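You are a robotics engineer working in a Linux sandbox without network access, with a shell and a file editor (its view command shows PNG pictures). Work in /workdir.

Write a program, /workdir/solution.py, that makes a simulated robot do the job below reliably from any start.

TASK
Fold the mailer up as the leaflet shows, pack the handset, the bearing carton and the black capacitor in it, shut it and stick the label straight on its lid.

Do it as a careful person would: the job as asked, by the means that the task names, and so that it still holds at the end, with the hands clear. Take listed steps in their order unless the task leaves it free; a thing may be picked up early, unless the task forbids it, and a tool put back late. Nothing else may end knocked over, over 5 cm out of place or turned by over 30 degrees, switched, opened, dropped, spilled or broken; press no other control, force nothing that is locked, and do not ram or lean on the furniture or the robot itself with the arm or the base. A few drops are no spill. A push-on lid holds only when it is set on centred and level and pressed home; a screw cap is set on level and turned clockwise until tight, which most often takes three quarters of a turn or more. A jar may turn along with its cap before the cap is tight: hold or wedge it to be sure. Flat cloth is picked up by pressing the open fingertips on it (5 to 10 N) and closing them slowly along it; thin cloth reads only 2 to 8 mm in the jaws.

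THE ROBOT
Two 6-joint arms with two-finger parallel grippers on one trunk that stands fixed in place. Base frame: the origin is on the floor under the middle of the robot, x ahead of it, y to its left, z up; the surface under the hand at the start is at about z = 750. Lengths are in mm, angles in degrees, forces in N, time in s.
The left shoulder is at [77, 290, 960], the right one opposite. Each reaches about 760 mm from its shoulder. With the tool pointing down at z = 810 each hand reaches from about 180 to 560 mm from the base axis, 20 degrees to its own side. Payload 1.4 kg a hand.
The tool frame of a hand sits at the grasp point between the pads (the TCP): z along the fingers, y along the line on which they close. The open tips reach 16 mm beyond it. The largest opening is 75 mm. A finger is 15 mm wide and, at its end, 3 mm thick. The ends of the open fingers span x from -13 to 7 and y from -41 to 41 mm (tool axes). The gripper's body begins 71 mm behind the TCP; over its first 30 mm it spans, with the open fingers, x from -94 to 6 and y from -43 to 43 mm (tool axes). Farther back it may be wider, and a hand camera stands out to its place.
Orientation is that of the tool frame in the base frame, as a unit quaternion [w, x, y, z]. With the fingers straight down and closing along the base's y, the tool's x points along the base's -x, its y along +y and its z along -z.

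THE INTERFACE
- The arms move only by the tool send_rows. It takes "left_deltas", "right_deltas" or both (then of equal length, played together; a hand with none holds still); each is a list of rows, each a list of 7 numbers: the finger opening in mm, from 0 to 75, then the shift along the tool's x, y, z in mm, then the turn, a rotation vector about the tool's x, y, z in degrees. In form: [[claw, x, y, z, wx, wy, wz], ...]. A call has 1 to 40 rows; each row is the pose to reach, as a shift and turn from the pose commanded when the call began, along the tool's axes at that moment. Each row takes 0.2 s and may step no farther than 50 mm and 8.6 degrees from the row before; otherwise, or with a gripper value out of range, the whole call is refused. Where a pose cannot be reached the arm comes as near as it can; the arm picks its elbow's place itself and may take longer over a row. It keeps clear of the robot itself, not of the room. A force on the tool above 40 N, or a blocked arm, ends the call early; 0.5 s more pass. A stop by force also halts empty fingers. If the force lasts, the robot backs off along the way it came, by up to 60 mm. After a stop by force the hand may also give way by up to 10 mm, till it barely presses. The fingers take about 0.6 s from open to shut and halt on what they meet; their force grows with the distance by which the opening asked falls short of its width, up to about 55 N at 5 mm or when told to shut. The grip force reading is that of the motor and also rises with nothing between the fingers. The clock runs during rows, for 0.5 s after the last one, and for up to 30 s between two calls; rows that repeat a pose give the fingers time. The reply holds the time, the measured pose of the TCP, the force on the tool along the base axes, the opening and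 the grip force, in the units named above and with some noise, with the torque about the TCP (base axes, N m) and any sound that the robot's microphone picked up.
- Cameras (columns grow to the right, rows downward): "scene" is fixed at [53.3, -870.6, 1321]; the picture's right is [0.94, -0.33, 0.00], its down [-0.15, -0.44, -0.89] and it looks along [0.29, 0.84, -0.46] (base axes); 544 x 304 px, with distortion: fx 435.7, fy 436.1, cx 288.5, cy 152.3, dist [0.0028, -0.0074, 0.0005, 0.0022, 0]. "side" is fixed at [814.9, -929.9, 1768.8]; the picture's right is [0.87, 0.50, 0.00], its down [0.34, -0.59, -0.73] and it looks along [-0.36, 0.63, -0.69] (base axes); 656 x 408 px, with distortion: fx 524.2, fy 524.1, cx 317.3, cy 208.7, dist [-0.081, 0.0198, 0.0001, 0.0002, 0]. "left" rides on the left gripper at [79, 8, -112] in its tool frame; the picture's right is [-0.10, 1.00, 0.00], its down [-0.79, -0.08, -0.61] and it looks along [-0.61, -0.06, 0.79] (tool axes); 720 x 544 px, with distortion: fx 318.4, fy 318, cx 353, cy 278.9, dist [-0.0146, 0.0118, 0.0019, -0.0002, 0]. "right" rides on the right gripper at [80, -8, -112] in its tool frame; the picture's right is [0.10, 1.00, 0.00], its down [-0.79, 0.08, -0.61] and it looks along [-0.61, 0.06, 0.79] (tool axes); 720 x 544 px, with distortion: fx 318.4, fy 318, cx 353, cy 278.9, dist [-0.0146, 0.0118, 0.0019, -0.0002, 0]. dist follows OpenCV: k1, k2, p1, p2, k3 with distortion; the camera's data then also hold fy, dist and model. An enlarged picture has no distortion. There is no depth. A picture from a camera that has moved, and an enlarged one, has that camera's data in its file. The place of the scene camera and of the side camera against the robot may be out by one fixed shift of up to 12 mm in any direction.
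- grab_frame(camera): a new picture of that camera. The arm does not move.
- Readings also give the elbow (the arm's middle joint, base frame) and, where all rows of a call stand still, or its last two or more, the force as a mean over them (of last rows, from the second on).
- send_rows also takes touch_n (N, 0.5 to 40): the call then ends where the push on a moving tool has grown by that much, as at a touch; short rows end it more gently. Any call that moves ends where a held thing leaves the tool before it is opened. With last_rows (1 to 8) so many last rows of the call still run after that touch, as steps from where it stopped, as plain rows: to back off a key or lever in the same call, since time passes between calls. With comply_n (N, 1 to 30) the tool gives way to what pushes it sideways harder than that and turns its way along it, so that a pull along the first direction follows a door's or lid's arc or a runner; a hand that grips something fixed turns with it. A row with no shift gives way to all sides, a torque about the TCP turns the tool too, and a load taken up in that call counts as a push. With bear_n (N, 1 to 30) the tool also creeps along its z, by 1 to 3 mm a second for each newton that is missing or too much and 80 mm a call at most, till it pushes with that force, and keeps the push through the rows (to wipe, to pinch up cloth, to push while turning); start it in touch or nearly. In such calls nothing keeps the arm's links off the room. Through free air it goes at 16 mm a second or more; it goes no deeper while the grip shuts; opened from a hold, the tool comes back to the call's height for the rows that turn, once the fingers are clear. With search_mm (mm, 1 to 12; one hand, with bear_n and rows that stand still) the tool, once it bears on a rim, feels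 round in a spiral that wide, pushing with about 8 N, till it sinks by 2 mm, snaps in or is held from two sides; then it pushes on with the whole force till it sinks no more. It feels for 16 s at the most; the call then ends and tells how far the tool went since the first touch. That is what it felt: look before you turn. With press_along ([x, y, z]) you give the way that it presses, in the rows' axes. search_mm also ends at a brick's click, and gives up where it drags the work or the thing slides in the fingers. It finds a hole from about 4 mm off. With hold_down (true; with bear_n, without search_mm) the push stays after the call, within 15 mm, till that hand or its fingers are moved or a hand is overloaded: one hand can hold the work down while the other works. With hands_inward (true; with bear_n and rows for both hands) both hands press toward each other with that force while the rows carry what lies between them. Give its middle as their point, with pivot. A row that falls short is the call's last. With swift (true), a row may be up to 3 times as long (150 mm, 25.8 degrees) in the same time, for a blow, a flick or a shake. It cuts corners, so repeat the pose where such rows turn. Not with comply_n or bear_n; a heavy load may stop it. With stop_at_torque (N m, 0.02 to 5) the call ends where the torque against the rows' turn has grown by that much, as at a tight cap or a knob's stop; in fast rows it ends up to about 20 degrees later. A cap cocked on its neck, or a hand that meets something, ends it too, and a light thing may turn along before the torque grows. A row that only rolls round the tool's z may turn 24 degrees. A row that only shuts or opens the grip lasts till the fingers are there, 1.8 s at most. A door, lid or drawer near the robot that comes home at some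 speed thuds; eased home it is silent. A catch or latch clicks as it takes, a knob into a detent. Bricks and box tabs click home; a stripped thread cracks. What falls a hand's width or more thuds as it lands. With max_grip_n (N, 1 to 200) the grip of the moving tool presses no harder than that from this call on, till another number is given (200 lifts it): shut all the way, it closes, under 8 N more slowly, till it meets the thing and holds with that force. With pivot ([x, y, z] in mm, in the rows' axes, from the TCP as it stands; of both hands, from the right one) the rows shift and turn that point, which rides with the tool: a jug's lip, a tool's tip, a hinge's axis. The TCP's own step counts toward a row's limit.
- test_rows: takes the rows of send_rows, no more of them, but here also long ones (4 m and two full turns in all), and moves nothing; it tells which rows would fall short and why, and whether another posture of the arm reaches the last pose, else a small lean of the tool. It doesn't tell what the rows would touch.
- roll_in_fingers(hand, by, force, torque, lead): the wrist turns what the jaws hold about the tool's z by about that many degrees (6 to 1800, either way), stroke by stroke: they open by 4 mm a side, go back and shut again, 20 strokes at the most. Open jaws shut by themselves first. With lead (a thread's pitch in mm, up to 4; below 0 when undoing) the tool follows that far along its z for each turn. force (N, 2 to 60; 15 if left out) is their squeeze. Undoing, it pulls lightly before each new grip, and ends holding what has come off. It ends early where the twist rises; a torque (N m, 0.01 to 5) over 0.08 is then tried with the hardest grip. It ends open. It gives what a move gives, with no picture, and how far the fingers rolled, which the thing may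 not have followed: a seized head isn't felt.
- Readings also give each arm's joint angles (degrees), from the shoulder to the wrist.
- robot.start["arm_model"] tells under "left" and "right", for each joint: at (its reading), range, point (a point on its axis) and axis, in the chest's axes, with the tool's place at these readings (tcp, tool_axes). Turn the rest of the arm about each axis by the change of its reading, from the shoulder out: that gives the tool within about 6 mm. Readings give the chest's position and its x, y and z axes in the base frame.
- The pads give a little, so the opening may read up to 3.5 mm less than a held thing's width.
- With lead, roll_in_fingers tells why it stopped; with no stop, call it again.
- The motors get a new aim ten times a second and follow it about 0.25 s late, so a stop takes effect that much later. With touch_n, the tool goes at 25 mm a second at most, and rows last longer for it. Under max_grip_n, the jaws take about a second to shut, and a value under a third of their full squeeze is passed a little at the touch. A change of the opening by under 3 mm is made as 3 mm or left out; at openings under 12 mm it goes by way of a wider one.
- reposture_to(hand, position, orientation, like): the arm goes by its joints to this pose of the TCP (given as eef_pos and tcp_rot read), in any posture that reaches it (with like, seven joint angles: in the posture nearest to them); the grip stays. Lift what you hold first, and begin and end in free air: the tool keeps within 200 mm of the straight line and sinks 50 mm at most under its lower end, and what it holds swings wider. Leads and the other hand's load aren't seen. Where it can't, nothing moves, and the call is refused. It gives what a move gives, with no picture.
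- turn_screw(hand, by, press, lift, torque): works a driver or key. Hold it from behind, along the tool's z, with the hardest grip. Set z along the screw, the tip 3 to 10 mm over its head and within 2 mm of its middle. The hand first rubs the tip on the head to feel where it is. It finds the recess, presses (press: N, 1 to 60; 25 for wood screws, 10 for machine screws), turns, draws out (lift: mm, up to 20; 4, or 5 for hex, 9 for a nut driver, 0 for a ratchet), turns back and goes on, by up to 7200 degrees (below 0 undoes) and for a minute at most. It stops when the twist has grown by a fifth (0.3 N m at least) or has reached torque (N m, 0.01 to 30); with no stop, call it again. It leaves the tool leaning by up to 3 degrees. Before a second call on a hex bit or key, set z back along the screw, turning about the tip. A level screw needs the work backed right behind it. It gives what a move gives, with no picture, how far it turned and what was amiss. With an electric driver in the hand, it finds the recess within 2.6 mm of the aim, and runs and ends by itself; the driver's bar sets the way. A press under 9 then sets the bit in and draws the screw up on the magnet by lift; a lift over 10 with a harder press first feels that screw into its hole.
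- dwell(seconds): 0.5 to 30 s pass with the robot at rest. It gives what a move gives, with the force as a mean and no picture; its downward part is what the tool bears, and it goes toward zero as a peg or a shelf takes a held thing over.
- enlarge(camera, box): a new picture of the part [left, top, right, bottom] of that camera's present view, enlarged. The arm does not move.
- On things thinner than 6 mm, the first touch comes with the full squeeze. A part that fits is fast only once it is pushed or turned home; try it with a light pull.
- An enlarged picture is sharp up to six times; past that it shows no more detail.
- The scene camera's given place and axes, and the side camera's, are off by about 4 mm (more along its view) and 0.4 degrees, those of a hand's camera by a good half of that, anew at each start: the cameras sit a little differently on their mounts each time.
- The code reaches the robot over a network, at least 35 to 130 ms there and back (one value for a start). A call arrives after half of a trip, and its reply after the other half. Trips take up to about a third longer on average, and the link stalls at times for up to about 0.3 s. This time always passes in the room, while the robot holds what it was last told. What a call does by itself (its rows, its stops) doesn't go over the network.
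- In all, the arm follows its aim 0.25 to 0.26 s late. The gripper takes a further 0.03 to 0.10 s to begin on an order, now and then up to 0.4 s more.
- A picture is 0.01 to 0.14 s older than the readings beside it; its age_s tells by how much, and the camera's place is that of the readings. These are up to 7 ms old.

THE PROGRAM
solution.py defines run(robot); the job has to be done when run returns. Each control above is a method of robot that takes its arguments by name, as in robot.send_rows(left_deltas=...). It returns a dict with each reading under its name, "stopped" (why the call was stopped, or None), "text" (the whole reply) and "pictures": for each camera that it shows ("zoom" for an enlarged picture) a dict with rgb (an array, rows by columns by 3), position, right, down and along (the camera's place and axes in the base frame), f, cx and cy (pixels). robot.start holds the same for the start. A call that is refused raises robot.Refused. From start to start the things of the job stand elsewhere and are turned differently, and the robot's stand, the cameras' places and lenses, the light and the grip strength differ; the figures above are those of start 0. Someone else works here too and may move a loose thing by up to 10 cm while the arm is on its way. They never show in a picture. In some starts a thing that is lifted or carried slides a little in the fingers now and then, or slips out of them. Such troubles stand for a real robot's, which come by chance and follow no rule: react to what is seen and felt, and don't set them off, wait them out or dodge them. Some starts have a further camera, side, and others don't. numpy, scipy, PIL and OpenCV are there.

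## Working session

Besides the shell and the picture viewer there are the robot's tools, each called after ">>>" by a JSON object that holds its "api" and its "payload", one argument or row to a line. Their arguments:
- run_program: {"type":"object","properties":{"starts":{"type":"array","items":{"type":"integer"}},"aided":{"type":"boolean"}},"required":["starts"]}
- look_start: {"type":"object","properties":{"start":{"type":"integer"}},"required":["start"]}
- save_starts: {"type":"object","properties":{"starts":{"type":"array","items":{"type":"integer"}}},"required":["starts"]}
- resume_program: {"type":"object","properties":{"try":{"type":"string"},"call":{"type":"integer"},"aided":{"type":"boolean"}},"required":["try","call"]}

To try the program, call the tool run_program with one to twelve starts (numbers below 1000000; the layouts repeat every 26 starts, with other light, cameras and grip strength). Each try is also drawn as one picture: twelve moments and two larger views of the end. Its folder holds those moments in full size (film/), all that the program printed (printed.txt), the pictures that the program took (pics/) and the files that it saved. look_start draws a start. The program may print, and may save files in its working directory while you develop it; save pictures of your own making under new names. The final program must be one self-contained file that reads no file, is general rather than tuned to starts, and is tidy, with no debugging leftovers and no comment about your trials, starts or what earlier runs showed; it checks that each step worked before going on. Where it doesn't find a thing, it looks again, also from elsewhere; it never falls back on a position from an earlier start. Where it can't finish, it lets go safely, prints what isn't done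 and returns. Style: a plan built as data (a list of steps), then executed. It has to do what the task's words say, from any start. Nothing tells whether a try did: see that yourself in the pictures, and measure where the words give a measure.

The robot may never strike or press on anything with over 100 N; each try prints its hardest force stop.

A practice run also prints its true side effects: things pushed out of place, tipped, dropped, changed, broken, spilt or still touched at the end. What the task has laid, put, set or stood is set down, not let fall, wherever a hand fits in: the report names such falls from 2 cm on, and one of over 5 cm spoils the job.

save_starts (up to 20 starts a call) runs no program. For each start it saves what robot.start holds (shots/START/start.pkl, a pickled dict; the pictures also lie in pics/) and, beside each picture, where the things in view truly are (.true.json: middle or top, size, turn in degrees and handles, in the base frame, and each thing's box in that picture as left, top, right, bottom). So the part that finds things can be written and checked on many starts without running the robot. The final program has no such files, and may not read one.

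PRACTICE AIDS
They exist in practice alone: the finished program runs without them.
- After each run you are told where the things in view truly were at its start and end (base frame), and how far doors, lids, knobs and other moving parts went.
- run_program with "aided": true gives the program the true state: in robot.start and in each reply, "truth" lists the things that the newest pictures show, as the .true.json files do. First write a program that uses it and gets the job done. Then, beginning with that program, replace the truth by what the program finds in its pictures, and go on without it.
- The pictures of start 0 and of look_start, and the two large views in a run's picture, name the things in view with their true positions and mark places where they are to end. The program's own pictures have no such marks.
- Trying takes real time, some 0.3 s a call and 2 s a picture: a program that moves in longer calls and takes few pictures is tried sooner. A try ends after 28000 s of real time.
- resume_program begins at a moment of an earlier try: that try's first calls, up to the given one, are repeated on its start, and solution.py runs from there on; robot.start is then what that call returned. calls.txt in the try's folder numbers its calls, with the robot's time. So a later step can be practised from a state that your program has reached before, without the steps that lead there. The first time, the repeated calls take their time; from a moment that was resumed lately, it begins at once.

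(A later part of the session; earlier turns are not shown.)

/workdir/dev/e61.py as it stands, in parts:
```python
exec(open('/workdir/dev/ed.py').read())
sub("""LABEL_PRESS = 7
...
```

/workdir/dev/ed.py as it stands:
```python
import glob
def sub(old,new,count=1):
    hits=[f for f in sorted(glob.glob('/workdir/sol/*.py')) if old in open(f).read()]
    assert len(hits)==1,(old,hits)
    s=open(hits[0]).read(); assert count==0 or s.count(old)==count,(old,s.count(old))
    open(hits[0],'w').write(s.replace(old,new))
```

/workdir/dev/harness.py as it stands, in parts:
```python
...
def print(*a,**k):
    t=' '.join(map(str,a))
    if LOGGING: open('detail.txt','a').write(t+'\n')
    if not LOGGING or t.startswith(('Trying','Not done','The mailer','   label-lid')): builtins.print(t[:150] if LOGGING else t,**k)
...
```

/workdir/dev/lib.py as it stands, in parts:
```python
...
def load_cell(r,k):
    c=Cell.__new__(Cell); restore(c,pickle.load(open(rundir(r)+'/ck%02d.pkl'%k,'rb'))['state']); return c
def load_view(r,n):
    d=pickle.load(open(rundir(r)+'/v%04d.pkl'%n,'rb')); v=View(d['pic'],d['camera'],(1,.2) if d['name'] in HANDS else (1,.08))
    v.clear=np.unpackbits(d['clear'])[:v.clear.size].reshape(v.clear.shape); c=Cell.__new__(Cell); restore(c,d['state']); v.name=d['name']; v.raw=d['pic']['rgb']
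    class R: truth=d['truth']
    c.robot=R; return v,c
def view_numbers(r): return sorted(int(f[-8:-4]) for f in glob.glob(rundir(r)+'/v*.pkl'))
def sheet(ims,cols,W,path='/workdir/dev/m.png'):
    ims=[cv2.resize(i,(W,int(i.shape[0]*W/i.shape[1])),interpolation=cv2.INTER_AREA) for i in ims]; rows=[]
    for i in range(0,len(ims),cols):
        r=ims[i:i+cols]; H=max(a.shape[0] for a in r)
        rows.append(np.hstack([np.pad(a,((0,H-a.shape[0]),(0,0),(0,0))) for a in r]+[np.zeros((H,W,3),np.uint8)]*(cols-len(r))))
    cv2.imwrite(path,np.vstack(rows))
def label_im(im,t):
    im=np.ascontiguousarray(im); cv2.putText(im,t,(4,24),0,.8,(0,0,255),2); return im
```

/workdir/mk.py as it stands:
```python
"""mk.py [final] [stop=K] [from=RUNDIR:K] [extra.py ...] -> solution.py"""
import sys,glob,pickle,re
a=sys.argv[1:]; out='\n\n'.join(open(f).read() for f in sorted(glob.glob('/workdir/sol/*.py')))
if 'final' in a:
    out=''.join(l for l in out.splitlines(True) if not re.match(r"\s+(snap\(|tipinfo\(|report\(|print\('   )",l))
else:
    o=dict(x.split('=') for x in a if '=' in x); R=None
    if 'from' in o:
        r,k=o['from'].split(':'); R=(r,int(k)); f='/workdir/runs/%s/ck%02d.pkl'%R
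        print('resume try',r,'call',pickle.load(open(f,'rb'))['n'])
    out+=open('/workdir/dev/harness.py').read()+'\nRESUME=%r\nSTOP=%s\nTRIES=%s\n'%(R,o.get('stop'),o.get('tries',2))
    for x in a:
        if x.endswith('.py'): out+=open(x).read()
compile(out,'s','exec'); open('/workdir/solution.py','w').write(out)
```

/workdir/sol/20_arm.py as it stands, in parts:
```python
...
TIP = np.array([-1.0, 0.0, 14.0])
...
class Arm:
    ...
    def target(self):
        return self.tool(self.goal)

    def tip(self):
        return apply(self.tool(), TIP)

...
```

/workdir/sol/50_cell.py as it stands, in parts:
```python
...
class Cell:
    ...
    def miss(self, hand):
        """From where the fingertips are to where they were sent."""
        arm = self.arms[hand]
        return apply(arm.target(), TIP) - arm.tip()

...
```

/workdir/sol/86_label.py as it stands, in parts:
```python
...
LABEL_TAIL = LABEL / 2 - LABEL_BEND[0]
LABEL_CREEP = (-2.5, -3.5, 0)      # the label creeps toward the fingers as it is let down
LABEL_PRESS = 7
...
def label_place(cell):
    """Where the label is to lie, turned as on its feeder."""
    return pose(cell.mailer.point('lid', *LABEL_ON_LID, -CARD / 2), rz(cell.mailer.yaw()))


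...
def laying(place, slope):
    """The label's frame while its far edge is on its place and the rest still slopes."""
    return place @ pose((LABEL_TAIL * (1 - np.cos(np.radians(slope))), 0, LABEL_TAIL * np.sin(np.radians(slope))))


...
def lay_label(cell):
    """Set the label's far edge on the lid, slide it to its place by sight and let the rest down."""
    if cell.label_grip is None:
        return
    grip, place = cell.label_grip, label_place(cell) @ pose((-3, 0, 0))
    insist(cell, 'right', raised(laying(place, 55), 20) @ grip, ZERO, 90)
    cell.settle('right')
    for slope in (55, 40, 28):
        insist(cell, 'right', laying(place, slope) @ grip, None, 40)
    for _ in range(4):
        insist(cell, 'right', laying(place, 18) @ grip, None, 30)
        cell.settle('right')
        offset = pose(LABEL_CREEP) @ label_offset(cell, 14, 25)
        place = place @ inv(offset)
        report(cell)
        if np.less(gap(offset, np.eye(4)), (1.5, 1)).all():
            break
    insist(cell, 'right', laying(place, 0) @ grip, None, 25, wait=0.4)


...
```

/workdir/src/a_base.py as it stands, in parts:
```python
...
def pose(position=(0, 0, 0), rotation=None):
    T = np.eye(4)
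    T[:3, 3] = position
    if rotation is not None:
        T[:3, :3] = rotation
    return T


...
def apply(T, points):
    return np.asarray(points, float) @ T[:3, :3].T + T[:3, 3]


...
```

View /workdir/dev/m.png

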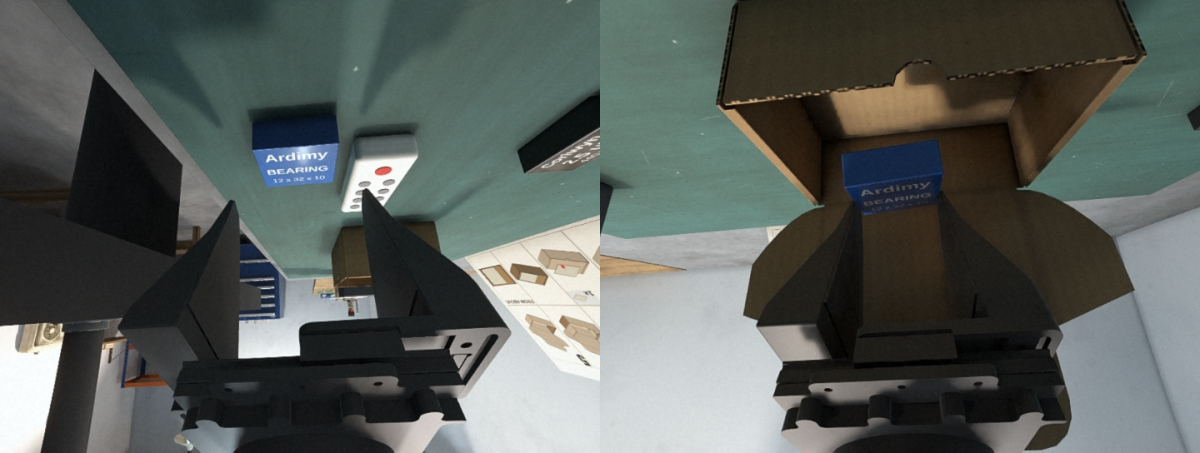

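```bash
cd /workdir && cat > dev/e64.py <<'E'
exec(open('/workdir/dev/lib.py').read())
import re
for d in sorted(glob.glob('runs/%s*'%sys.argv[1])):
    r=d[5:]; t=open(d+'/detail.txt').read()
    a=re.search(r'== (\d+) lay_label +\(call (\d+)\)',t); b=re.search(r'== (\d+) stick_label +\(call (\d+)\)',t); e=re.search(r'== (\d+) smooth_label +\(call (\d+)\)',t)
    if not a: continue
    out=[]
    for n in view_numbers(r):
        if int(a[2])<n<=int(b[2]):
            v,c=load_view(r,n); P=label_place(c); A=c.arms['right']; nom=apply(laying(P,18)@c.label_grip,TIP)
            out.append('t%s m%s'%((apply(A.target(),TIP)-nom)[:2],(A.tip()-nom)[:2]))
    c=load_cell(r,int(b[1])); P=label_place(c); A=c.arms['right']; nom=apply(P@c.label_grip,TIP)
    fin=re.findall(r'   label (\[.*\])',t)[-1]
    print(r[-3:],a[1],a[2],' '.join(out),'| down t%s m%s'%((apply(A.target(),TIP)-nom)[:2],(A.tip()-nom)),'fin',fin)
E
python3 dev/e64.py 114 | tr -s ' '; grep -n "def miss" -A4 sol/50_cell.py; grep -n "def glide" -A12 sol/50_cell.py; grep -n "def path_through" -A22 sol/50_cell.py
```

```text
403 54 1122 t[-3.1 -0.1] m[-3.1 -0. ] t[-2.8 4.9] m[-3.1 4.9] | down t[-3.1 4.8] m[-5.3 4.8 2. ] fin [-2.8 2.6 -2. ]
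409 54 1159 t[-3.1 0. ] m[-3.7 -0.4] t[5.8 6.3] m[6.9 6.7] t[3.1 7. ] m[1. 6.5] t[7.3 7.7] m[9.9 8.2] | down t[3.1 5.4] m[1.9 5.1 2.4] fin [-0.8 0.2 -1.8]
410 54 1181 t[-3.1 0.1] m[-4.5 -0.7] t[2.5 3.9] m[3.7 5. ] t[0.6 2.1] m[-0. 2.] t[1.8 3.2] m[2.2 3.3] | down t[1.3 3. ] m[0. 3.3 1.2] fin [-2.1 3.2 -1.2]
411 54 1095 t[-3.1 -0. ] m[-4. -0.6] t[3.3 4.4] m[3. 3.8] t[2.1 3. ] m[1.6 3.1] t[4. 3.1] m[3. 3.6] | down t[1.3 3.6] m[-1.6 2.2 -0.8] fin [-3.1 -0.6 -1.8]
414 54 1087 t[-3.1 -0.1] m[-3.2 0.2] t[3.1 4.8] m[2.5 4.7] | down t[3.1 5.3] m[ 0.9 5.5 -0.4] fin [-1.8 1.5 -0.6]
415 54 1072 t[-3.1 -0.1] m[-4.1 -0.5] t[3.1 6.7] m[3.4 6.9] | down t[2.2 7.8] m[ 0.9 7.2 -0.6] fin [-0.6 3.2 -2.5]
416 54 1099 t[-3.1 0.1] m[-4.4 -0.7] t[7.5 4.7] m[8.6 5.2] t[5. 3.5] m[5. 2.6] t[7.3 5.1] m[7.5 5.5] | down t[5.1 5.4] m[ 1.6 3.4 -2.2] fin [-0.9 0.6 -2.4]
417 54 1143 t[-3.1 -0. ] m[-4.1 -0.7] t[2.8 8.4] m[3.7 9.4] t[0. 7.9] m[-1.1 7.8] t[3.7 8.3] m[4.8 8.6] | down t[0.6 7. ] m[-0.4 5.6 -1.2] fin [-1.2 -4.4 -2.1]
275:    def miss(self, hand):
276-        """From where the fingertips are to where they were sent."""
277-        arm = self.arms[hand]
278-        return apply(arm.target(), TIP) - arm.tip()
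279-
264:    def glide(self, hand, poses, forces=None, speed=60, wait=0, **options):
265-        """Go in straight lines; where the robot will not lead the hand as far as the forces ask, push less."""
266-        for share in (1, 0.8, 0.6) if np.any(forces) else ():
267-            with suppress(OutOfReach):
268-                return self.drive({hand: self.path_through(hand, poses, share * np.array(forces))}, speed, wait, **options)
269-        least = None if forces is None else 0.4 * np.array(forces)
270-        return self.drive({hand: self.path_through(hand, poses, least)}, speed, wait, **options)
271-
272-    def wait(self, seconds):
273-        self.note(self.robot.dwell(seconds=seconds))
274-
275-    def miss(self, hand):
276-        """From where the fingertips are to where they were sent."""
250:    def path_through(self, hand, poses, forces=None):
251-        """Straight lines through true poses; the command leads by what makes the fingertips push with the forces."""
252-        arm = self.arms[hand]
253-        path, last, lead = [], arm.target(), arm.lead
254-        for k, T in enumerate(poses):
255-            before = lead
256-            if forces is not None:
257-                lead = arm.lead_for(T, np.broadcast_to(forces, (len(poses), 3))[k])
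258-            length, angle = gap(last, T)
259-            shares = np.linspace(0, 1, int(max(length / 15, angle / 5)) + 2)[1:]
260-            path += [(arm.readings_for(blend(last, T, share)), before + share * (lead - before)) for share in shares]
261-            last = T
262-        return path
263-
264-    def glide(self, hand, poses, forces=None, speed=60, wait=0, **options):
265-        """Go in straight lines; where the robot will not lead the hand as far as the forces ask, push less."""
266-        for share in (1, 0.8, 0.6) if np.any(forces) else ():
267-            with suppress(OutOfReach):
268-                return self.drive({hand: self.path_through(hand, poses, share * np.array(forces))}, speed, wait, **options)
269-        least = None if forces is None else 0.4 * np.array(forces)
270-        return self.drive({hand: self.path_through(hand, poses, least)}, speed, wait, **options)
271-
272-    def wait(self, seconds):
```

```bash
cd /workdir && cat > dev/e65.py <<'E'
exec(open('/workdir/dev/ed.py').read())
sub("LABEL_CREEP = (-2.5, -3.5, 0) ","LABEL_CREEP = (-3.5, -3.5, 0) ")
sub("pose(LABEL_CREEP) @ label_offset","pose(LABEL_CREEP + cell.miss('right') * (1, 1, 0)) @ label_offset")
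E
python3 dev/e65.py; sync; python3 - <<'E'
import glob,os
num=lambda f:int(os.path.basename(f).split('_')[0])
fs=sorted(glob.glob('/workdir/runs/113_start409/pics/*.png'),key=num)
print(' '.join(os.path.basename(f)[:-4].replace('_left','l').replace('_right','r').replace('_zoom','z') for f in fs if 420<num(f)<640))
E
grep -n "def choose" -A42 sol/50_cell.py
```

```text
421l 422r 423z 424z 436l 437r 438z 439z 453l 454r 455z 456z 457l 458r 459z 460z 463r 464z 465z 472l 473r 474z 475z 484l 485r 486z 487z 494l 495r 496z 497z 539l 540r 541z 542z 551l 552r 553z 554z 557l 558z 559z 568l 569r 570z 571z 599l 600r 601z 602z 630l 631r 632z 633z
119:    def choose(self, hand, options, place, scenes, opening=0, change=None, penalties=0.0, forces=None, steady=2):
120-        """The tool poses, one for each scene of obstacles, that leave most room and reach.
121-
122-        place(option, k) gives an option's pose in scene k, or None. The same option serves throughout,
123-        unless change gives the costs of going from one to another after the steady first ones. With the
124-        forces that the fingertips will push with, the robot is asked whether it can do so beside the other arm.
125-        """
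126-        costs = np.array(np.broadcast_to(penalties, (len(scenes), len(options))), float)
127-        other = NOTHING if forces is None else self.arms[OTHER[hand]].sent_cloud()
128-        pushes = np.broadcast_to(ZERO if forces is None else forces, (len(scenes), 3))
129-        poses = {}
130-        for _ in range(25):
131-            total, choices = np.zeros(len(options)), []
132-            for k, (points, jaws) in enumerate(zip(scenes, np.broadcast_to(opening, len(scenes)))):
133-                if change is None or k < steady:
134-                    choices.append(range(len(options)))
135-                else:
136-                    ways = total[:, None] + change
137-                    choices.append(ways.argmin(0))
138-                    total = ways.min(0)
139-                for i in np.flatnonzero(np.isfinite(total + costs[k])):
140-                    if (k, i) not in poses:
141-                        T = poses[k, i] = place(options[i], k)
142-                        costs[k, i] += np.inf if T is None else self.cost(hand, T, points, jaws, pushes[k], other)
143-                total += costs[k]
144-            if not np.isfinite(total.min()):
145-                break
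146-            picks = [total.argmin()]
147-            for choice in choices[:0:-1]:
148-                picks.insert(0, choice[picks[0]])
149-            chosen = [poses[pick] for pick in enumerate(picks)]
150-            refused = None if forces is None else self.refusal(hand, chosen, pushes)
151-            if refused is None:
152-                return chosen
153-            for (k, i), T in poses.items():
154-                if k == refused and T is not None and np.linalg.norm(apply(T, WRIST) - apply(chosen[k], WRIST)) < 30:
155-                    costs[k, i] = np.inf
156-        raise Trouble(f'the {hand} hand has no room for its work')
157-
158-    def route(self, hand, goal, points, wanted=12, tries=700):
159-        """A path of joint readings from where the arm was sent last to a goal, round the obstacles.
160-
161-        From the little room that there may be at either end, it must widen at a rate.
```

```bash
cd /workdir && cat > dev/e63.py <<'E'
exec(open('/workdir/dev/lib.py').read())
d='runs/113_start409/pics/'
sheet([label_im(cv2.resize(cv2.imread(d+f+'.png'),(400,280),interpolation=cv2.INTER_AREA),f) for f in ('421_left','424_zoom','436_left','438_zoom','439_zoom','487_zoom','496_zoom','497_zoom')],4,340)
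E
python3 dev/e63.py; grep -n "roll_side left" -B5 -A4 runs/114_start409/detail.txt | cut -c1-200
```

```text
72-== 19 hold_box right (call 425)
73-== 20 square_back_wall left (call 425)
74-   [434 t427 squared] M [425.7 -31.8 762.6] yaw -0.1 (true [426.1 -32.3 765. ] -0 tilt 2) front 89/91 back 95/92 lid 10/13 LFE 88/88 LBE 86/85 LW -1/5
75-   [434 ] l tip(m) [ 40.   99.8 120.9] miss [1.8 0.1 2.7] F [ 3.8  0.8 -0.7] w 0.0
76-   [442 t432 real 62 cpu 1] M [425.5 -33.3 762.9] yaw -0.1 (true [426.1 -32.3 763. ] -0 tilt 0) front 89/89 back 89/89 lid 9/9 LFE 88/88 LBE 86/?
77:== 21 roll_side left (call 442)
78-   MOVED 447 mailer [433. -32. 763.] -> [431. -35. 780.] yaw -90.0 tilt 7
79-   [453 t437 tilt 57.0 lack 9.1] M [423.  -37.1 785.5] yaw 0.6 (true [424.1 -34.3 783. ] -0 tilt 8) front 82/85 back 89/86 lid 9/? LFE 88/88 LBE 86/? RO 4/2
80-   [463 t441 tilt 66.1 lack -0.9] M [422.3 -39.  790.7] yaw 0.9 (true [423.1 -34.3 787. ] -0 tilt 10) front 81/84 back 89/86 lid 9/? LFE 88/88 LBE 86/85 RO 4/2 RT 0/3
81-   MOVED 470 mailer [430. -34. 787.] -> [432. -31. 764.] yaw -90.0 tilt 0
```

View /workdir/dev/m.png

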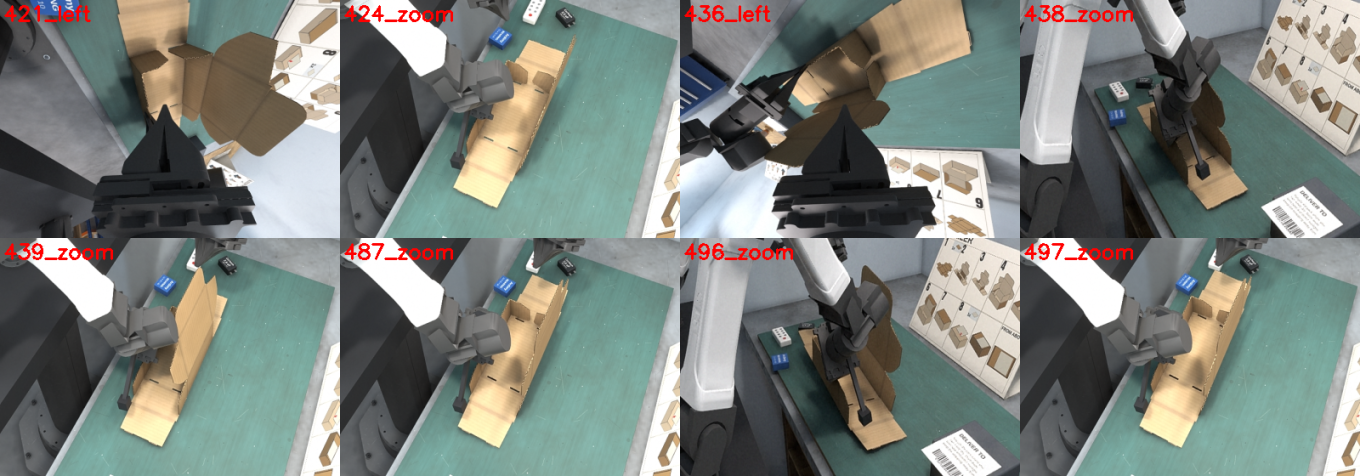

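```bash
cd /workdir && cat > dev/e63.py <<'E'
exec(open('/workdir/dev/lib.py').read())
d='runs/113_start409/pics/'
sheet([label_im(cv2.resize(cv2.imread(d+f+'.png'),(500,350),interpolation=cv2.INTER_AREA),f) for f in ('436_left','437_right','439_zoom','453_left','455_zoom','475_zoom')],3,440)
E
python3 dev/e63.py; grep -h "squared" -A2 runs/1[01][0246]*/detail.txt | grep -o "back [0-9]*/[0-9?]* lid [0-9]*/[0-9?]*" | paste - - | awk '{print $2,$4,"->",$6,$8}' | sort -k5 | tail -8; grep -h "squared" runs/1[01][0246]*/detail.txt | wc -l
```

```text
95/92 9/12 -> 88/88 9/9
95/92 9/12 -> 90/90 9/9
95/92 9/13 -> 89/88 9/9
95/92 9/13 -> 89/89 9/9
95/92 9/13 -> 89/89 9/9
95/97 10/9 -> 88/88 9/9
95/98 9/9 -> 87/87 9/9
95/92 10/14 -> 89/88 9/?
53
```

View /workdir/dev/m.png

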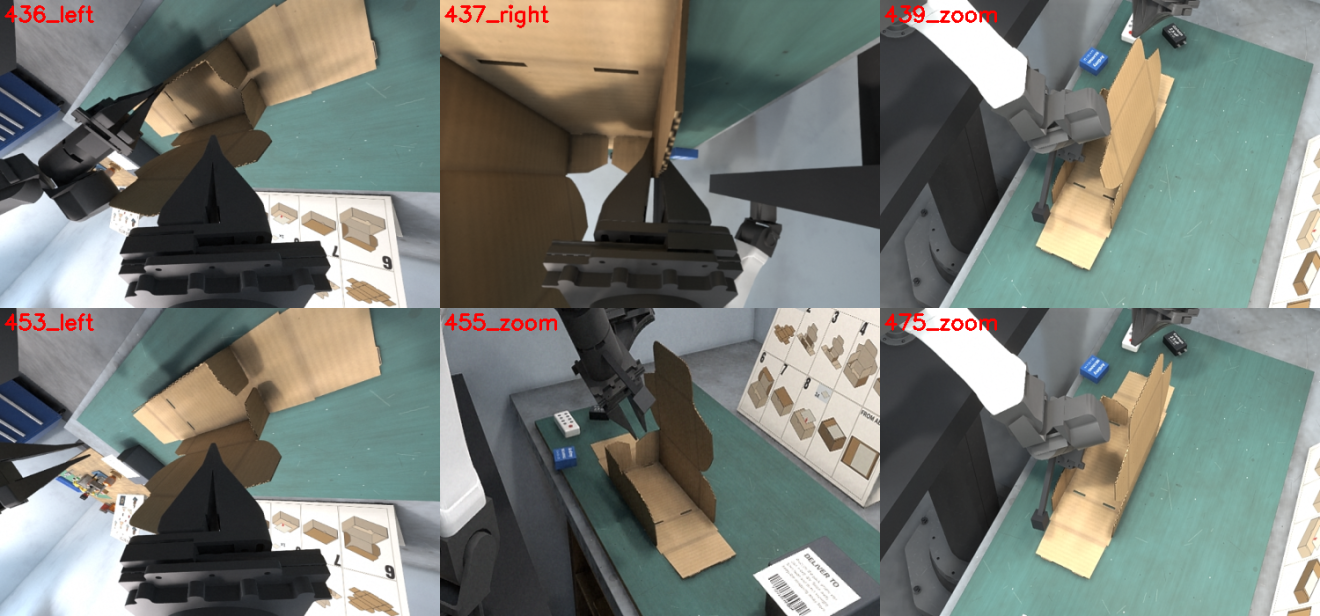

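```bash
cd /workdir && python3 mk.py final && cp solution.py solution.final && mkdir -p sol_bak_115 && cp sol/* sol_bak_115/ && cp solution.py sol_bak_115/ && sync && diff sol_bak_113/solution.py solution.py
```

```text
2625a2626
> LABEL_CREEP = (-3.5, -3.5, 0)      # the label creeps toward the fingers as it is let down
2710c2711
<         offset = label_offset(cell, 14, 25)
---
>         offset = pose(LABEL_CREEP + cell.miss('right') * (1, 1, 0)) @ label_offset(cell, 14, 25)
```

>>> {"api": "run_program", "payload": {
  "starts": [418,419,420,421,422,423,424,425,426,427,428,429]
}}

```text
start 418: the program ran to its end; ended at 1112 s after 1210 calls; force stops 0; side effects: none; picture: runs/115_start418/film.png
truly, at the start (base frame, mm): mailer middle [437.0, 60.0, 763.0], turned -90.0 degrees; handset middle [535.0, 362.0, 770.0], turned 74.0 degrees; mailer inside top [441.0, 60.0, 764.0], turned -90.0 degrees; bearing carton middle [411.0, 329.0, 770.0], turned -4.0 degrees; black capacitor middle [346.0, 245.0, 771.0], turned -116.0 degrees; label middle [477.0, -260.0, 837.0], turned -90.0 degrees; mailer left front ear middle [352.0, 168.0, 763.0], turned to -0.0 degrees (shut 90.0, open 0.0); mailer left inner wall middle [437.0, 243.0, 763.0], turned to -0.0 degrees (shut 90.0, open 0.0); mailer left wall top middle [437.0, 210.0, 763.0], turned to -0.0 degrees (shut 90.0, open 0.0); mailer left outer wall middle [437.0, 177.0, 763.0], turned to 0.0 degrees (shut 90.0, open 0.0); mailer front wall middle [350.0, 60.0, 763.0], turned to 0.0 degrees (shut 90.0, open 0.0); label feeder middle [510.0, -260.0, 799.0], turned -90.0 degrees; mailer left back ear middle [522.0, 168.0, 763.0], turned to 0.0 degrees (shut 90.0, open 0.0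); mailer back wall middle [524.0, 60.0, 763.0], turned to -0.0 degrees (shut 90.0, open 0.0); packing board middle [519.0, 60.0, 756.0], turned -90.0 degrees; mailer right inner wall middle [437.0, -123.0, 763.0], turned to -0.0 degrees (shut 90.0, open 0.0)
truly, at the end (base frame, mm): mailer middle [424.0, 1.0, 763.0], turned -89.0 degrees; handset middle [416.0, 5.0, 772.0], turned 90.0 degrees; mailer inside top [428.0, 1.0, 764.0], turned -89.0 degrees; bearing carton middle [416.0, -44.0, 772.0], turned 6.0 degrees; black capacitor middle [417.0, 49.0, 773.0], turned -6.0 degrees; label middle [427.0, -15.0, 824.0], turned -90.0 degrees; label feeder middle [510.0, -260.0, 799.0], turned -90.0 degrees; mailer left wall top middle [423.0, 85.0, 825.0], turned to 87.6 degrees (shut 90.0, open 0.0); mailer right wall top middle [425.0, -83.0, 825.0], turned to 87.6 degrees (shut 90.0, open 0.0); mailer left front ear middle [392.0, 84.0, 793.0], turned to 89.5 degrees (shut 90.0, open 0.0); mailer left outer wall middle [423.0, 87.0, 794.0], turned to 89.6 degrees (shut 90.0, open 0.0); mailer right front ear middle [393.0, -83.0, 793.0], turned to 89.5 degrees (shut 90.0, open 0.0); mailer left inner wall middle [423.0, 82.0, 795.0], turned to 91.8 degrees (shut 90.0, open 0.0); mailer left lid wing middle [423.0, 78.0, 800.0], turned to 91.9 degrees (shut 90.0, open 0.0); mailer right outer wall middle [425.0, -85.0, 794.0], turned to 89.6 degrees (shut 90.0, open 0.0); mailer right inner wall middle [425.0, -80.0, 795.0], turned to 92.1 degrees (shut 90.0, open 0.0)
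truly, parts that move: mailer left front ear turns from 90 (shut) to 0 (open) degrees: -0 at the start, -6.4 to 150.4 on the way, 89.5 at the end; mailer left inner wall turns from 90 (shut) to 0 (open) degrees: -0 at the start, -0 to 107 on the way, 91.8 at the end; mailer left wall top turns from 90 (shut) to 0 (open) degrees: -0 at the start, -0 to 101.9 on the way, 87.6 at the end; mailer left outer wall turns from 90 (shut) to 0 (open) degrees: 0 at the start, -0.2 to 90.4 on the way, 89.6 at the end; mailer front wall turns from 90 (shut) to 0 (open) degrees: 0 at the start, -6.6 to 143.4 on the way, 89.3 at the end; mailer left back ear turns from 90 (shut) to 0 (open) degrees: 0 at the start, -17.6 to 153.6 on the way, 89.5 at the end; mailer back wall turns from 90 (shut) to 0 (open) degrees: -0 at the start, -1 to 129.7 on the way, 91.1 at the end; mailer right inner wall turns from 90 (shut) to 0 (open) degrees: -0 at the start, -0 to 107.4 on the way, 92.1 at the end
The mailer is folded, packed, shut and labelled.

start 419: the program ran to its end; ended at 997 s after 1158 calls; force stops 0; side effects: none; picture: runs/115_start419/film.png
truly, at the start (base frame, mm): mailer middle [337.0, -40.0, 763.0], turned -90.0 degrees; handset middle [355.0, 317.0, 770.0], turned -95.0 degrees; mailer inside top [341.0, -40.0, 764.0], turned -90.0 degrees; bearing carton middle [239.0, 178.0, 770.0], turned 86.0 degrees; black capacitor middle [239.0, 320.0, 771.0], turned -56.0 degrees; label middle [377.0, -360.0, 837.0], turned -90.0 degrees; mailer right outer wall middle [337.0, -157.0, 763.0], turned to 0.0 degrees (shut 90.0, open 0.0); mailer right front ear middle [252.0, -148.0, 763.0], turned to -0.0 degrees (shut 90.0, open 0.0);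 mailer left inner wall middle [337.0, 143.0, 763.0], turned to -0.0 degrees (shut 90.0, open 0.0); mailer right wall top middle [337.0, -190.0, 763.0], turned to -0.0 degrees (shut 90.0, open 0.0); mailer front wall middle [250.0, -40.0, 763.0], turned to 0.0 degrees (shut 90.0, open 0.0); mailer right back ear middle [422.0, -148.0, 763.0], turned to 0.0 degrees (shut 90.0, open 0.0); mailer left wall top middle [337.0, 110.0, 763.0], turned to -0.0 degrees (shut 90.0, open 0.0); mailer right inner wall middle [337.0, -223.0, 763.0], turned to -0.0 degrees (shut 90.0, open 0.0); mailer back wall middle [424.0, -40.0, 763.0], turned to -0.0 degrees (shut 90.0, open 0.0); packing board middle [419.0, -40.0, 756.0], turned -90.0 degrees
truly, at the end (base frame, mm): mailer middle [435.0, 28.0, 763.0], turned -90.0 degrees; handset middle [442.0, 31.0, 772.0], turned -91.0 degrees; mailer inside top [439.0, 28.0, 764.0], turned -90.0 degrees; bearing carton middle [437.0, -17.0, 772.0], turned -171.0 degrees; black capacitor middle [430.0, 74.0, 773.0], turned 173.0 degrees; label middle [437.0, 12.0, 824.0], turned -90.0 degrees; label feeder middle [410.0, -360.0, 799.0], turned -90.0 degrees; mailer left wall top middle [435.0, 112.0, 825.0], turned to 88.1 degrees (shut 90.0, open 0.0); mailer left front ear middle [403.0, 112.0, 793.0], turned to 89.5 degrees (shut 90.0, open 0.0); mailer left outer wall middle [435.0, 114.0, 794.0], turned to 89.6 degrees (shut 90.0, open 0.0); mailer left inner wall middle [435.0, 109.0, 795.0], turned to 91.3 degrees (shut 90.0, open 0.0); mailer left lid wing middle [435.0, 106.0, 800.0], turned to 89.6 degrees (shut 90.0, open 0.0); mailer left back ear middle [466.0, 112.0, 792.0], turned to 89.5 degrees (shut 90.0, open 0.0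); mailer right wall top middle [435.0, -56.0, 825.0], turned to 87.7 degrees (shut 90.0, open 0.0); mailer right front ear middle [404.0, -56.0, 793.0], turned to 89.5 degrees (shut 90.0, open 0.0); mailer right outer wall middle [435.0, -58.0, 794.0], turned to 89.6 degrees (shut 90.0, open 0.0)
truly, parts that move: mailer right outer wall turns from 90 (shut) to 0 (open) degrees: 0 at the start, 0 to 90.4 on the way, 89.6 at the end; mailer right front ear turns from 90 (shut) to 0 (open) degrees: -0 at the start, -0.9 to 154.1 on the way, 89.5 at the end; mailer left inner wall turns from 90 (shut) to 0 (open) degrees: -0 at the start, -0 to 107.7 on the way, 91.3 at the end; mailer right wall top turns from 90 (shut) to 0 (open) degrees: -0 at the start, -0 to 102.9 on the way, 87.7 at the end; mailer front wall turns from 90 (shut) to 0 (open) degrees: 0 at the start, -5.7 to 143.8 on the way, 89.4 at the end; mailer right back ear turns from 90 (shut) to 0 (open) degrees: 0 at the start, -3.2 to 152.6 on the way, 89.5 at the end; mailer left wall top turns from 90 (shut) to 0 (open) degrees: -0 at the start, -0 to 100.9 on the way, 88.1 at the end; mailer right inner wall turns from 90 (shut) to 0 (open) degrees: -0 at the start, -0 to 106.7 on the way, 92 at the end
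The mailer is folded, packed, shut and labelled.

start 420: the program ran to its end; ended at 1061 s after 1180 calls; force stops 0; side effects: none; picture: runs/115_start420/film.png
truly, at the start (base frame, mm): mailer middle [437.0, 10.0, 763.0], turned -90.0 degrees; handset middle [420.0, 396.0, 770.0], turned -44.0 degrees; mailer inside top [441.0, 10.0, 764.0], turned -90.0 degrees; bearing carton middle [320.0, 214.0, 770.0], turned 106.0 degrees; black capacitor middle [486.0, 304.0, 771.0], turned -36.0 degrees; label middle [477.0, -310.0, 837.0], turned -90.0 degrees; mailer left front ear middle [352.0, 118.0, 763.0], turned to -0.0 degrees (shut 90.0, open 0.0); label feeder middle [510.0, -310.0, 799.0], turned -90.0 degrees; mailer left wall top middle [437.0, 160.0, 763.0], turned to -0.0 degrees (shut 90.0, open 0.0); mailer left inner wall middle [437.0, 193.0, 763.0], turned to -0.0 degrees (shut 90.0, open 0.0); mailer left outer wall middle [437.0, 127.0, 763.0], turned to 0.0 degrees (shut 90.0, open 0.0); mailer front wall middle [350.0, 10.0, 763.0], turned to 0.0 degrees (shut 90.0, open 0.0); mailer right inner wall middle [437.0, -173.0, 763.0], turned to -0.0 degrees (shut 90.0, open 0.0); mailer left back ear middle [522.0, 118.0, 763.0], turned to 0.0 degrees (shut 90.0, open 0.0); mailer right wall top middle [437.0, -140.0, 763.0], turned to -0.0 degrees (shut 90.0, open 0.0); mailer right front ear middle [352.0, -98.0, 763.0], turned to -0.0 degrees (shut 90.0, open 0.0)
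truly, at the end (base frame, mm): mailer middle [428.0, 2.0, 763.0], turned -89.0 degrees; mailer inside top [432.0, 3.0, 764.0], turned -89.0 degrees; label middle [429.0, -16.0, 824.0], turned -90.0 degrees; label feeder middle [510.0, -310.0, 799.0], turned -90.0 degrees; mailer left wall top middle [427.0, 86.0, 825.0], turned to 87.7 degrees (shut 90.0, open 0.0); mailer right wall top middle [429.0, -81.0, 825.0], turned to 88.1 degrees (shut 90.0, open 0.0); mailer left front ear middle [395.0, 86.0, 793.0], turned to 89.5 degrees (shut 90.0, open 0.0); mailer right front ear middle [397.0, -81.0, 793.0], turned to 89.5 degrees (shut 90.0, open 0.0); mailer left outer wall middle [427.0, 88.0, 794.0], turned to 89.6 degrees (shut 90.0, open 0.0); mailer right outer wall middle [429.0, -84.0, 794.0], turned to 89.6 degrees (shut 90.0, open 0.0); mailer left inner wall middle [427.0, 83.0, 795.0], turned to 91.6 degrees (shut 90.0, open 0.0); mailer right inner wall middle [429.0, -79.0, 795.0], turned to 91.5 degrees (shut 90.0, open 0.0); mailer left lid wing middle [427.0, 79.0, 800.0], turned to 92.2 degrees (shut 90.0, open 0.0); mailer right lid wing middle [428.0, -75.0, 800.0], turned to 89.9 degrees (shut 90.0, open 0.0); mailer left back ear middle [458.0, 86.0, 792.0], turned to 89.5 degrees (shut 90.0, open 0.0); new armature middle [569.0, -710.0, 828.0], turned -90.0 degrees
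truly, parts that move: mailer left front ear turns from 90 (shut) to 0 (open) degrees: -0 at the start, -6.7 to 156.4 on the way, 89.5 at the end; mailer left wall top turns from 90 (shut) to 0 (open) degrees: -0 at the start, -0 to 102.6 on the way, 87.7 at the end; mailer left inner wall turns from 90 (shut) to 0 (open) degrees: -0 at the start, -0 to 108.1 on the way, 91.6 at the end; mailer left outer wall turns from 90 (shut) to 0 (open) degrees: 0 at the start, -0.4 to 90.4 on the way, 89.6 at the end; mailer front wall turns from 90 (shut) to 0 (open) degrees: 0 at the start, -6 to 143.9 on the way, 89.3 at the end; mailer right inner wall turns from 90 (shut) to 0 (open) degrees: -0 at the start, -0 to 101.2 on the way, 91.5 at the end; mailer left back ear turns from 90 (shut) to 0 (open) degrees: 0 at the start, -14.1 to 154.1 on the way, 89.5 at the end; mailer right wall top turns from 90 (shut) to 0 (open) degrees: -0 at the start, -0 to 100.7 on the way, 88.1 at the end
The mailer is folded, packed, shut and labelled.

start 421: the program ran to its end; ended at 958 s after 1142 calls; force stops 0; side effects: none; picture: runs/115_start421/film.png
truly, at the start (base frame, mm): mailer middle [387.0, -90.0, 763.0], turned -90.0 degrees; handset middle [264.0, 234.0, 770.0], turned -167.0 degrees; mailer inside top [391.0, -90.0, 764.0], turned -90.0 degrees; bearing carton middle [278.0, 113.0, 770.0], turned 102.0 degrees; black capacitor middle [389.0, 250.0, 771.0], turned 103.0 degrees; label middle [427.0, -410.0, 837.0], turned -90.0 degrees; mailer right front ear middle [302.0, -198.0, 763.0], turned to -0.0 degrees (shut 90.0, open 0.0); mailer front wall middle [300.0, -90.0, 763.0], turned to 0.0 degrees (shut 90.0, open 0.0);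 mailer left front ear middle [302.0, 18.0, 763.0], turned to -0.0 degrees (shut 90.0, open 0.0); mailer right outer wall middle [387.0, -207.0, 763.0], turned to 0.0 degrees (shut 90.0, open 0.0); mailer right wall top middle [387.0, -240.0, 763.0], turned to -0.0 degrees (shut 90.0, open 0.0); mailer left inner wall middle [387.0, 93.0, 763.0], turned to -0.0 degrees (shut 90.0, open 0.0); mailer left wall top middle [387.0, 60.0, 763.0], turned to -0.0 degrees (shut 90.0, open 0.0); mailer left outer wall middle [387.0, 27.0, 763.0], turned to 0.0 degrees (shut 90.0, open 0.0); mailer right inner wall middle [387.0, -273.0, 763.0], turned to -0.0 degrees (shut 90.0, open 0.0); mailer right back ear middle [472.0, -198.0, 763.0], turned to 0.0 degrees (shut 90.0, open 0.0)
truly, at the end (base frame, mm): mailer middle [433.0, -34.0, 763.0], turned -91.0 degrees; handset middle [435.0, -31.0, 772.0], turned -91.0 degrees; mailer inside top [437.0, -34.0, 764.0], turned -91.0 degrees; bearing carton middle [431.0, -78.0, 772.0], turned -175.0 degrees; black capacitor middle [430.0, 12.0, 773.0], turned 168.0 degrees; label middle [430.0, -52.0, 824.0], turned -92.0 degrees; label feeder middle [460.0, -410.0, 799.0], turned -90.0 degrees; mailer right wall top middle [431.0, -118.0, 825.0], turned to 87.9 degrees (shut 90.0, open 0.0); mailer right front ear middle [400.0, -117.0, 793.0], turned to 89.5 degrees (shut 90.0, open 0.0); mailer right outer wall middle [431.0, -120.0, 794.0], turned to 89.6 degrees (shut 90.0, open 0.0); mailer right inner wall middle [431.0, -115.0, 795.0], turned to 91.8 degrees (shut 90.0, open 0.0); mailer right lid wing middle [431.0, -112.0, 800.0], turned to 88.9 degrees (shut 90.0, open 0.0); mailer right back ear middle [462.0, -119.0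, 792.0], turned to 89.5 degrees (shut 90.0, open 0.0); mailer left wall top middle [435.0, 49.0, 825.0], turned to 87.7 degrees (shut 90.0, open 0.0); mailer left front ear middle [404.0, 50.0, 793.0], turned to 89.5 degrees (shut 90.0, open 0.0); mailer left outer wall middle [435.0, 52.0, 794.0], turned to 89.6 degrees (shut 90.0, open 0.0)
truly, parts that move: mailer right front ear turns from 90 (shut) to 0 (open) degrees: -0 at the start, -0.8 to 153.7 on the way, 89.5 at the end; mailer front wall turns from 90 (shut) to 0 (open) degrees: 0 at the start, -5.9 to 143.8 on the way, 89.6 at the end; mailer left front ear turns from 90 (shut) to 0 (open) degrees: -0 at the start, -6.6 to 154.1 on the way, 89.5 at the end; mailer right outer wall turns from 90 (shut) to 0 (open) degrees: 0 at the start, 0 to 90.4 on the way, 89.6 at the end; mailer right wall top turns from 90 (shut) to 0 (open) degrees: -0 at the start, -0 to 100.7 on the way, 87.9 at the end; mailer left inner wall turns from 90 (shut) to 0 (open) degrees: -0 at the start, -0 to 107.8 on the way, 91.7 at the end; mailer left wall top turns from 90 (shut) to 0 (open) degrees: -0 at the start, -0 to 101.8 on the way, 87.7 at the end; mailer left outer wall turns from 90 (shut) to 0 (open) degrees: 0 at the start, -0.2 to 90.4 on the way, 89.6 at the end
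Trying to roll the left wall over its ears: the left hand has no room for its work
The mailer is folded, packed, shut and labelled.

start 422: the program ran to its end; ended at 1142 s after 1284 calls; force stops 0; side effects: none; picture: runs/115_start422/film.png
truly, at the start (base frame, mm): mailer middle [387.0, 60.0, 763.0], turned -90.0 degrees; handset middle [479.0, 408.0, 770.0], turned -83.0 degrees; mailer inside top [391.0, 60.0, 764.0], turned -90.0 degrees; bearing carton middle [259.0, 366.0, 770.0], turned -27.0 degrees; black capacitor middle [326.0, 442.0, 771.0], turned 17.0 degrees; label middle [427.0, -260.0, 837.0], turned -90.0 degrees; label feeder middle [460.0, -260.0, 799.0], turned -90.0 degrees; mailer right inner wall middle [387.0, -123.0, 763.0], turned to -0.0 degrees (shut 90.0, open 0.0); mailer right wall top middle [387.0, -90.0, 763.0], turned to -0.0 degrees (shut 90.0, open 0.0); mailer right front ear middle [302.0, -48.0, 763.0], turned to -0.0 degrees (shut 90.0, open 0.0); mailer right outer wall middle [387.0, -57.0, 763.0], turned to 0.0 degrees (shut 90.0, open 0.0); new armature middle [519.0, -660.0, 828.0], turned -90.0 degrees; mailer left inner wall middle [387.0, 243.0, 763.0], turned to -0.0 degrees (shut 90.0, open 0.0); mailer right back ear middle [472.0, -48.0, 763.0], turned to 0.0 degrees (shut 90.0, open 0.0); wooden armature block middle [519.0, -660.0, 762.0], turned -90.0 degrees; mailer left wall top middle [387.0, 210.0, 763.0], turned to -0.0 degrees (shut 90.0, open 0.0)
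truly, at the end (base frame, mm): mailer middle [432.0, 10.0, 763.0], turned -88.0 degrees; handset middle [429.0, 14.0, 772.0], turned -87.0 degrees; mailer inside top [436.0, 10.0, 764.0], turned -88.0 degrees; bearing carton middle [432.0, -37.0, 772.0], turned 11.0 degrees; black capacitor middle [429.0, 57.0, 773.0], turned -3.0 degrees; label middle [437.0, -10.0, 824.0], turned -88.0 degrees; label feeder middle [460.0, -260.0, 799.0], turned -90.0 degrees; mailer left wall top middle [429.0, 94.0, 825.0], turned to 87.5 degrees (shut 90.0, open 0.0); mailer right wall top middle [436.0, -74.0, 825.0], turned to 88.5 degrees (shut 90.0, open 0.0); new armature middle [519.0, -660.0, 828.0], turned -90.0 degrees; mailer left front ear middle [397.0, 92.0, 793.0], turned to 89.5 degrees (shut 90.0, open 0.0); mailer left outer wall middle [429.0, 96.0, 794.0], turned to 89.6 degrees (shut 90.0, open 0.0); mailer right outer wall middle [436.0, -76.0, 794.0], turned to 89.6 degrees (shut 90.0, open 0.0); mailer left inner wall middle [429.0, 91.0, 795.0], turned to 91.9 degrees (shut 90.0, open 0.0); mailer left lid wing middle [429.0, 87.0, 800.0], turned to 90.8 degrees (shut 90.0, open 0.0); mailer right inner wall middle [436.0, -71.0, 795.0], turned to 91.2 degrees (shut 90.0, open 0.0)
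truly, parts that move: mailer right inner wall turns from 90 (shut) to 0 (open) degrees: -0 at the start, -0 to 105.1 on the way, 91.2 at the end; mailer right wall top turns from 90 (shut) to 0 (open) degrees: -0 at the start, -0 to 103.2 on the way, 88.5 at the end; mailer right front ear turns from 90 (shut) to 0 (open) degrees: -0 at the start, -1 to 150.6 on the way, 89.5 at the end; mailer right outer wall turns from 90 (shut) to 0 (open) degrees: 0 at the start, 0 to 90.4 on the way, 89.6 at the end; mailer left inner wall turns from 90 (shut) to 0 (open) degrees: -0 at the start, -0 to 108.2 on the way, 91.9 at the end; mailer right back ear turns from 90 (shut) to 0 (open) degrees: 0 at the start, -3.7 to 152.9 on the way, 89.5 at the end; mailer left wall top turns from 90 (shut) to 0 (open) degrees: -0 at the start, -0 to 102.3 on the way, 87.5 at the end; mailer left outer wall turns from 90 (shut) to 0 (open) degrees: 0 at the start, -0.4 to 90.4 on the way, 89.6 at the end
Trying to roll the left wall over its ears: stopped in row 3 (left hand): the held thing left the tool; the commanded pose is now the measured one
The mailer is folded, packed, shut and labelled.

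start 423: the program ran to its end; ended at 883 s after 893 calls; force stops 0; side effects: none; picture: runs/115_start423/film.png
truly, at the start (base frame, mm): mailer middle [324.0, -119.0, 763.0], turned -74.0 degrees; handset middle [429.0, 160.0, 770.0], turned -55.0 degrees; mailer inside top [328.0, -118.0, 764.0], turned -74.0 degrees; bearing carton middle [404.0, 250.0, 770.0], turned -71.0 degrees; black capacitor middle [237.0, 290.0, 771.0], turned 93.0 degrees; label middle [377.0, -410.0, 837.0], turned -90.0 degrees; mailer left inner wall middle [274.0, 57.0, 763.0], turned to -0.0 degrees (shut 90.0, open 0.0); mailer front wall middle [241.0, -143.0, 763.0], turned to 0.0 degrees (shut 90.0, open 0.0); mailer left wall top middle [283.0, 26.0, 763.0], turned to -0.0 degrees (shut 90.0, open 0.0); mailer right outer wall middle [356.0, -231.0, 763.0], turned to 0.0 degrees (shut 90.0, open 0.0); mailer right front ear middle [272.0, -246.0, 763.0], turned to -0.0 degrees (shut 90.0, open 0.0); mailer left back ear middle [376.0, 9.0, 763.0], turned to 0.0 degrees (shut 90.0, open 0.0); mailer left outer wall middle [292.0, -6.0, 763.0], turned to 0.0 degrees (shut 90.0, open 0.0); mailer back wall middle [408.0, -95.0, 763.0], turned to -0.0 degrees (shut 90.0, open 0.0); mailer right wall top middle [366.0, -263.0, 763.0], turned to -0.0 degrees (shut 90.0, open 0.0); packing board middle [419.0, -90.0, 756.0], turned -90.0 degrees
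truly, at the end (base frame, mm): mailer middle [460.0, -36.0, 763.0], turned -91.0 degrees; handset middle [497.0, 275.0, 770.0], turned -180.0 degrees; mailer inside top [464.0, -36.0, 764.0], turned -91.0 degrees; bearing carton middle [404.0, 250.0, 770.0], turned -71.0 degrees; black capacitor middle [237.0, 290.0, 771.0], turned 93.0 degrees; label middle [377.0, -410.0, 837.0], turned -90.0 degrees; label feeder middle [410.0, -410.0, 799.0], turned -90.0 degrees; mailer right inner wall middle [457.0, -219.0, 765.0], turned to 1.1 degrees (shut 90.0, open 0.0); mailer right front ear middle [399.0, -143.0, 792.0], turned to -0.7 degrees (shut 90.0, open 0.0); mailer right wall top middle [458.0, -186.0, 764.0], turned to 1.1 degrees (shut 90.0, open 0.0); mailer right lid wing middle [517.0, -138.0, 881.0], turned to 0.1 degrees (shut 90.0, open 0.0); mailer right outer wall middle [458.0, -153.0, 763.0], turned to 0.4 degrees (shut 90.0, open 0.0); mailer left wall top middle [463.0, 89.0, 814.0], turned to 25.1 degrees (shut 90.0, open 0.0); mailer right back ear middle [518.0, -145.0, 792.0], turned to -0.9 degrees (shut 90.0, open 0.0); mailer left inner wall middle [462.0, 63.0, 831.0], turned to 74.7 degrees (shut 90.0, open 0.0); mailer left lid wing middle [520.0, 64.0, 881.0], turned to 1.9 degrees (shut 90.0, open 0.0)
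truly, parts that move: mailer left inner wall turns from 90 (shut) to 0 (open) degrees: -0 at the start, -0 to 125.7 on the way, 74.7 at the end; mailer front wall turns from 90 (shut) to 0 (open) degrees: 0 at the start, -5.1 to 143.5 on the way, 83.1 at the end; mailer left wall top turns from 90 (shut) to 0 (open) degrees: -0 at the start, -2.5 to 76.9 on the way, 25.1 at the end; mailer right outer wall turns from 90 (shut) to 0 (open) degrees: 0 at the start, 0 to 3.1 on the way, 0.4 at the end; mailer right front ear turns from 90 (shut) to 0 (open) degrees: -0 at the start, -1.3 to 3.6 on the way, -0.7 at the end; mailer left back ear turns from 90 (shut) to 0 (open) degrees: 0 at the start, -13.9 to 134.3 on the way, 83 at the end; mailer left outer wall turns from 90 (shut) to 0 (open) degrees: 0 at the start, 0 to 91.4 on the way, 51.3 at the end; mailer back wall turns from 90 (shut) to 0 (open) degrees: -0 at the start, -0 to 132.4 on the way, 84.8 at the end
Trying to roll the left wall over its ears: the tabs do not click into the floor
Trying to roll the left wall over its ears: the tabs do not click into the floor
Trying to roll the left wall over its ears: the tabs do not click into the floor
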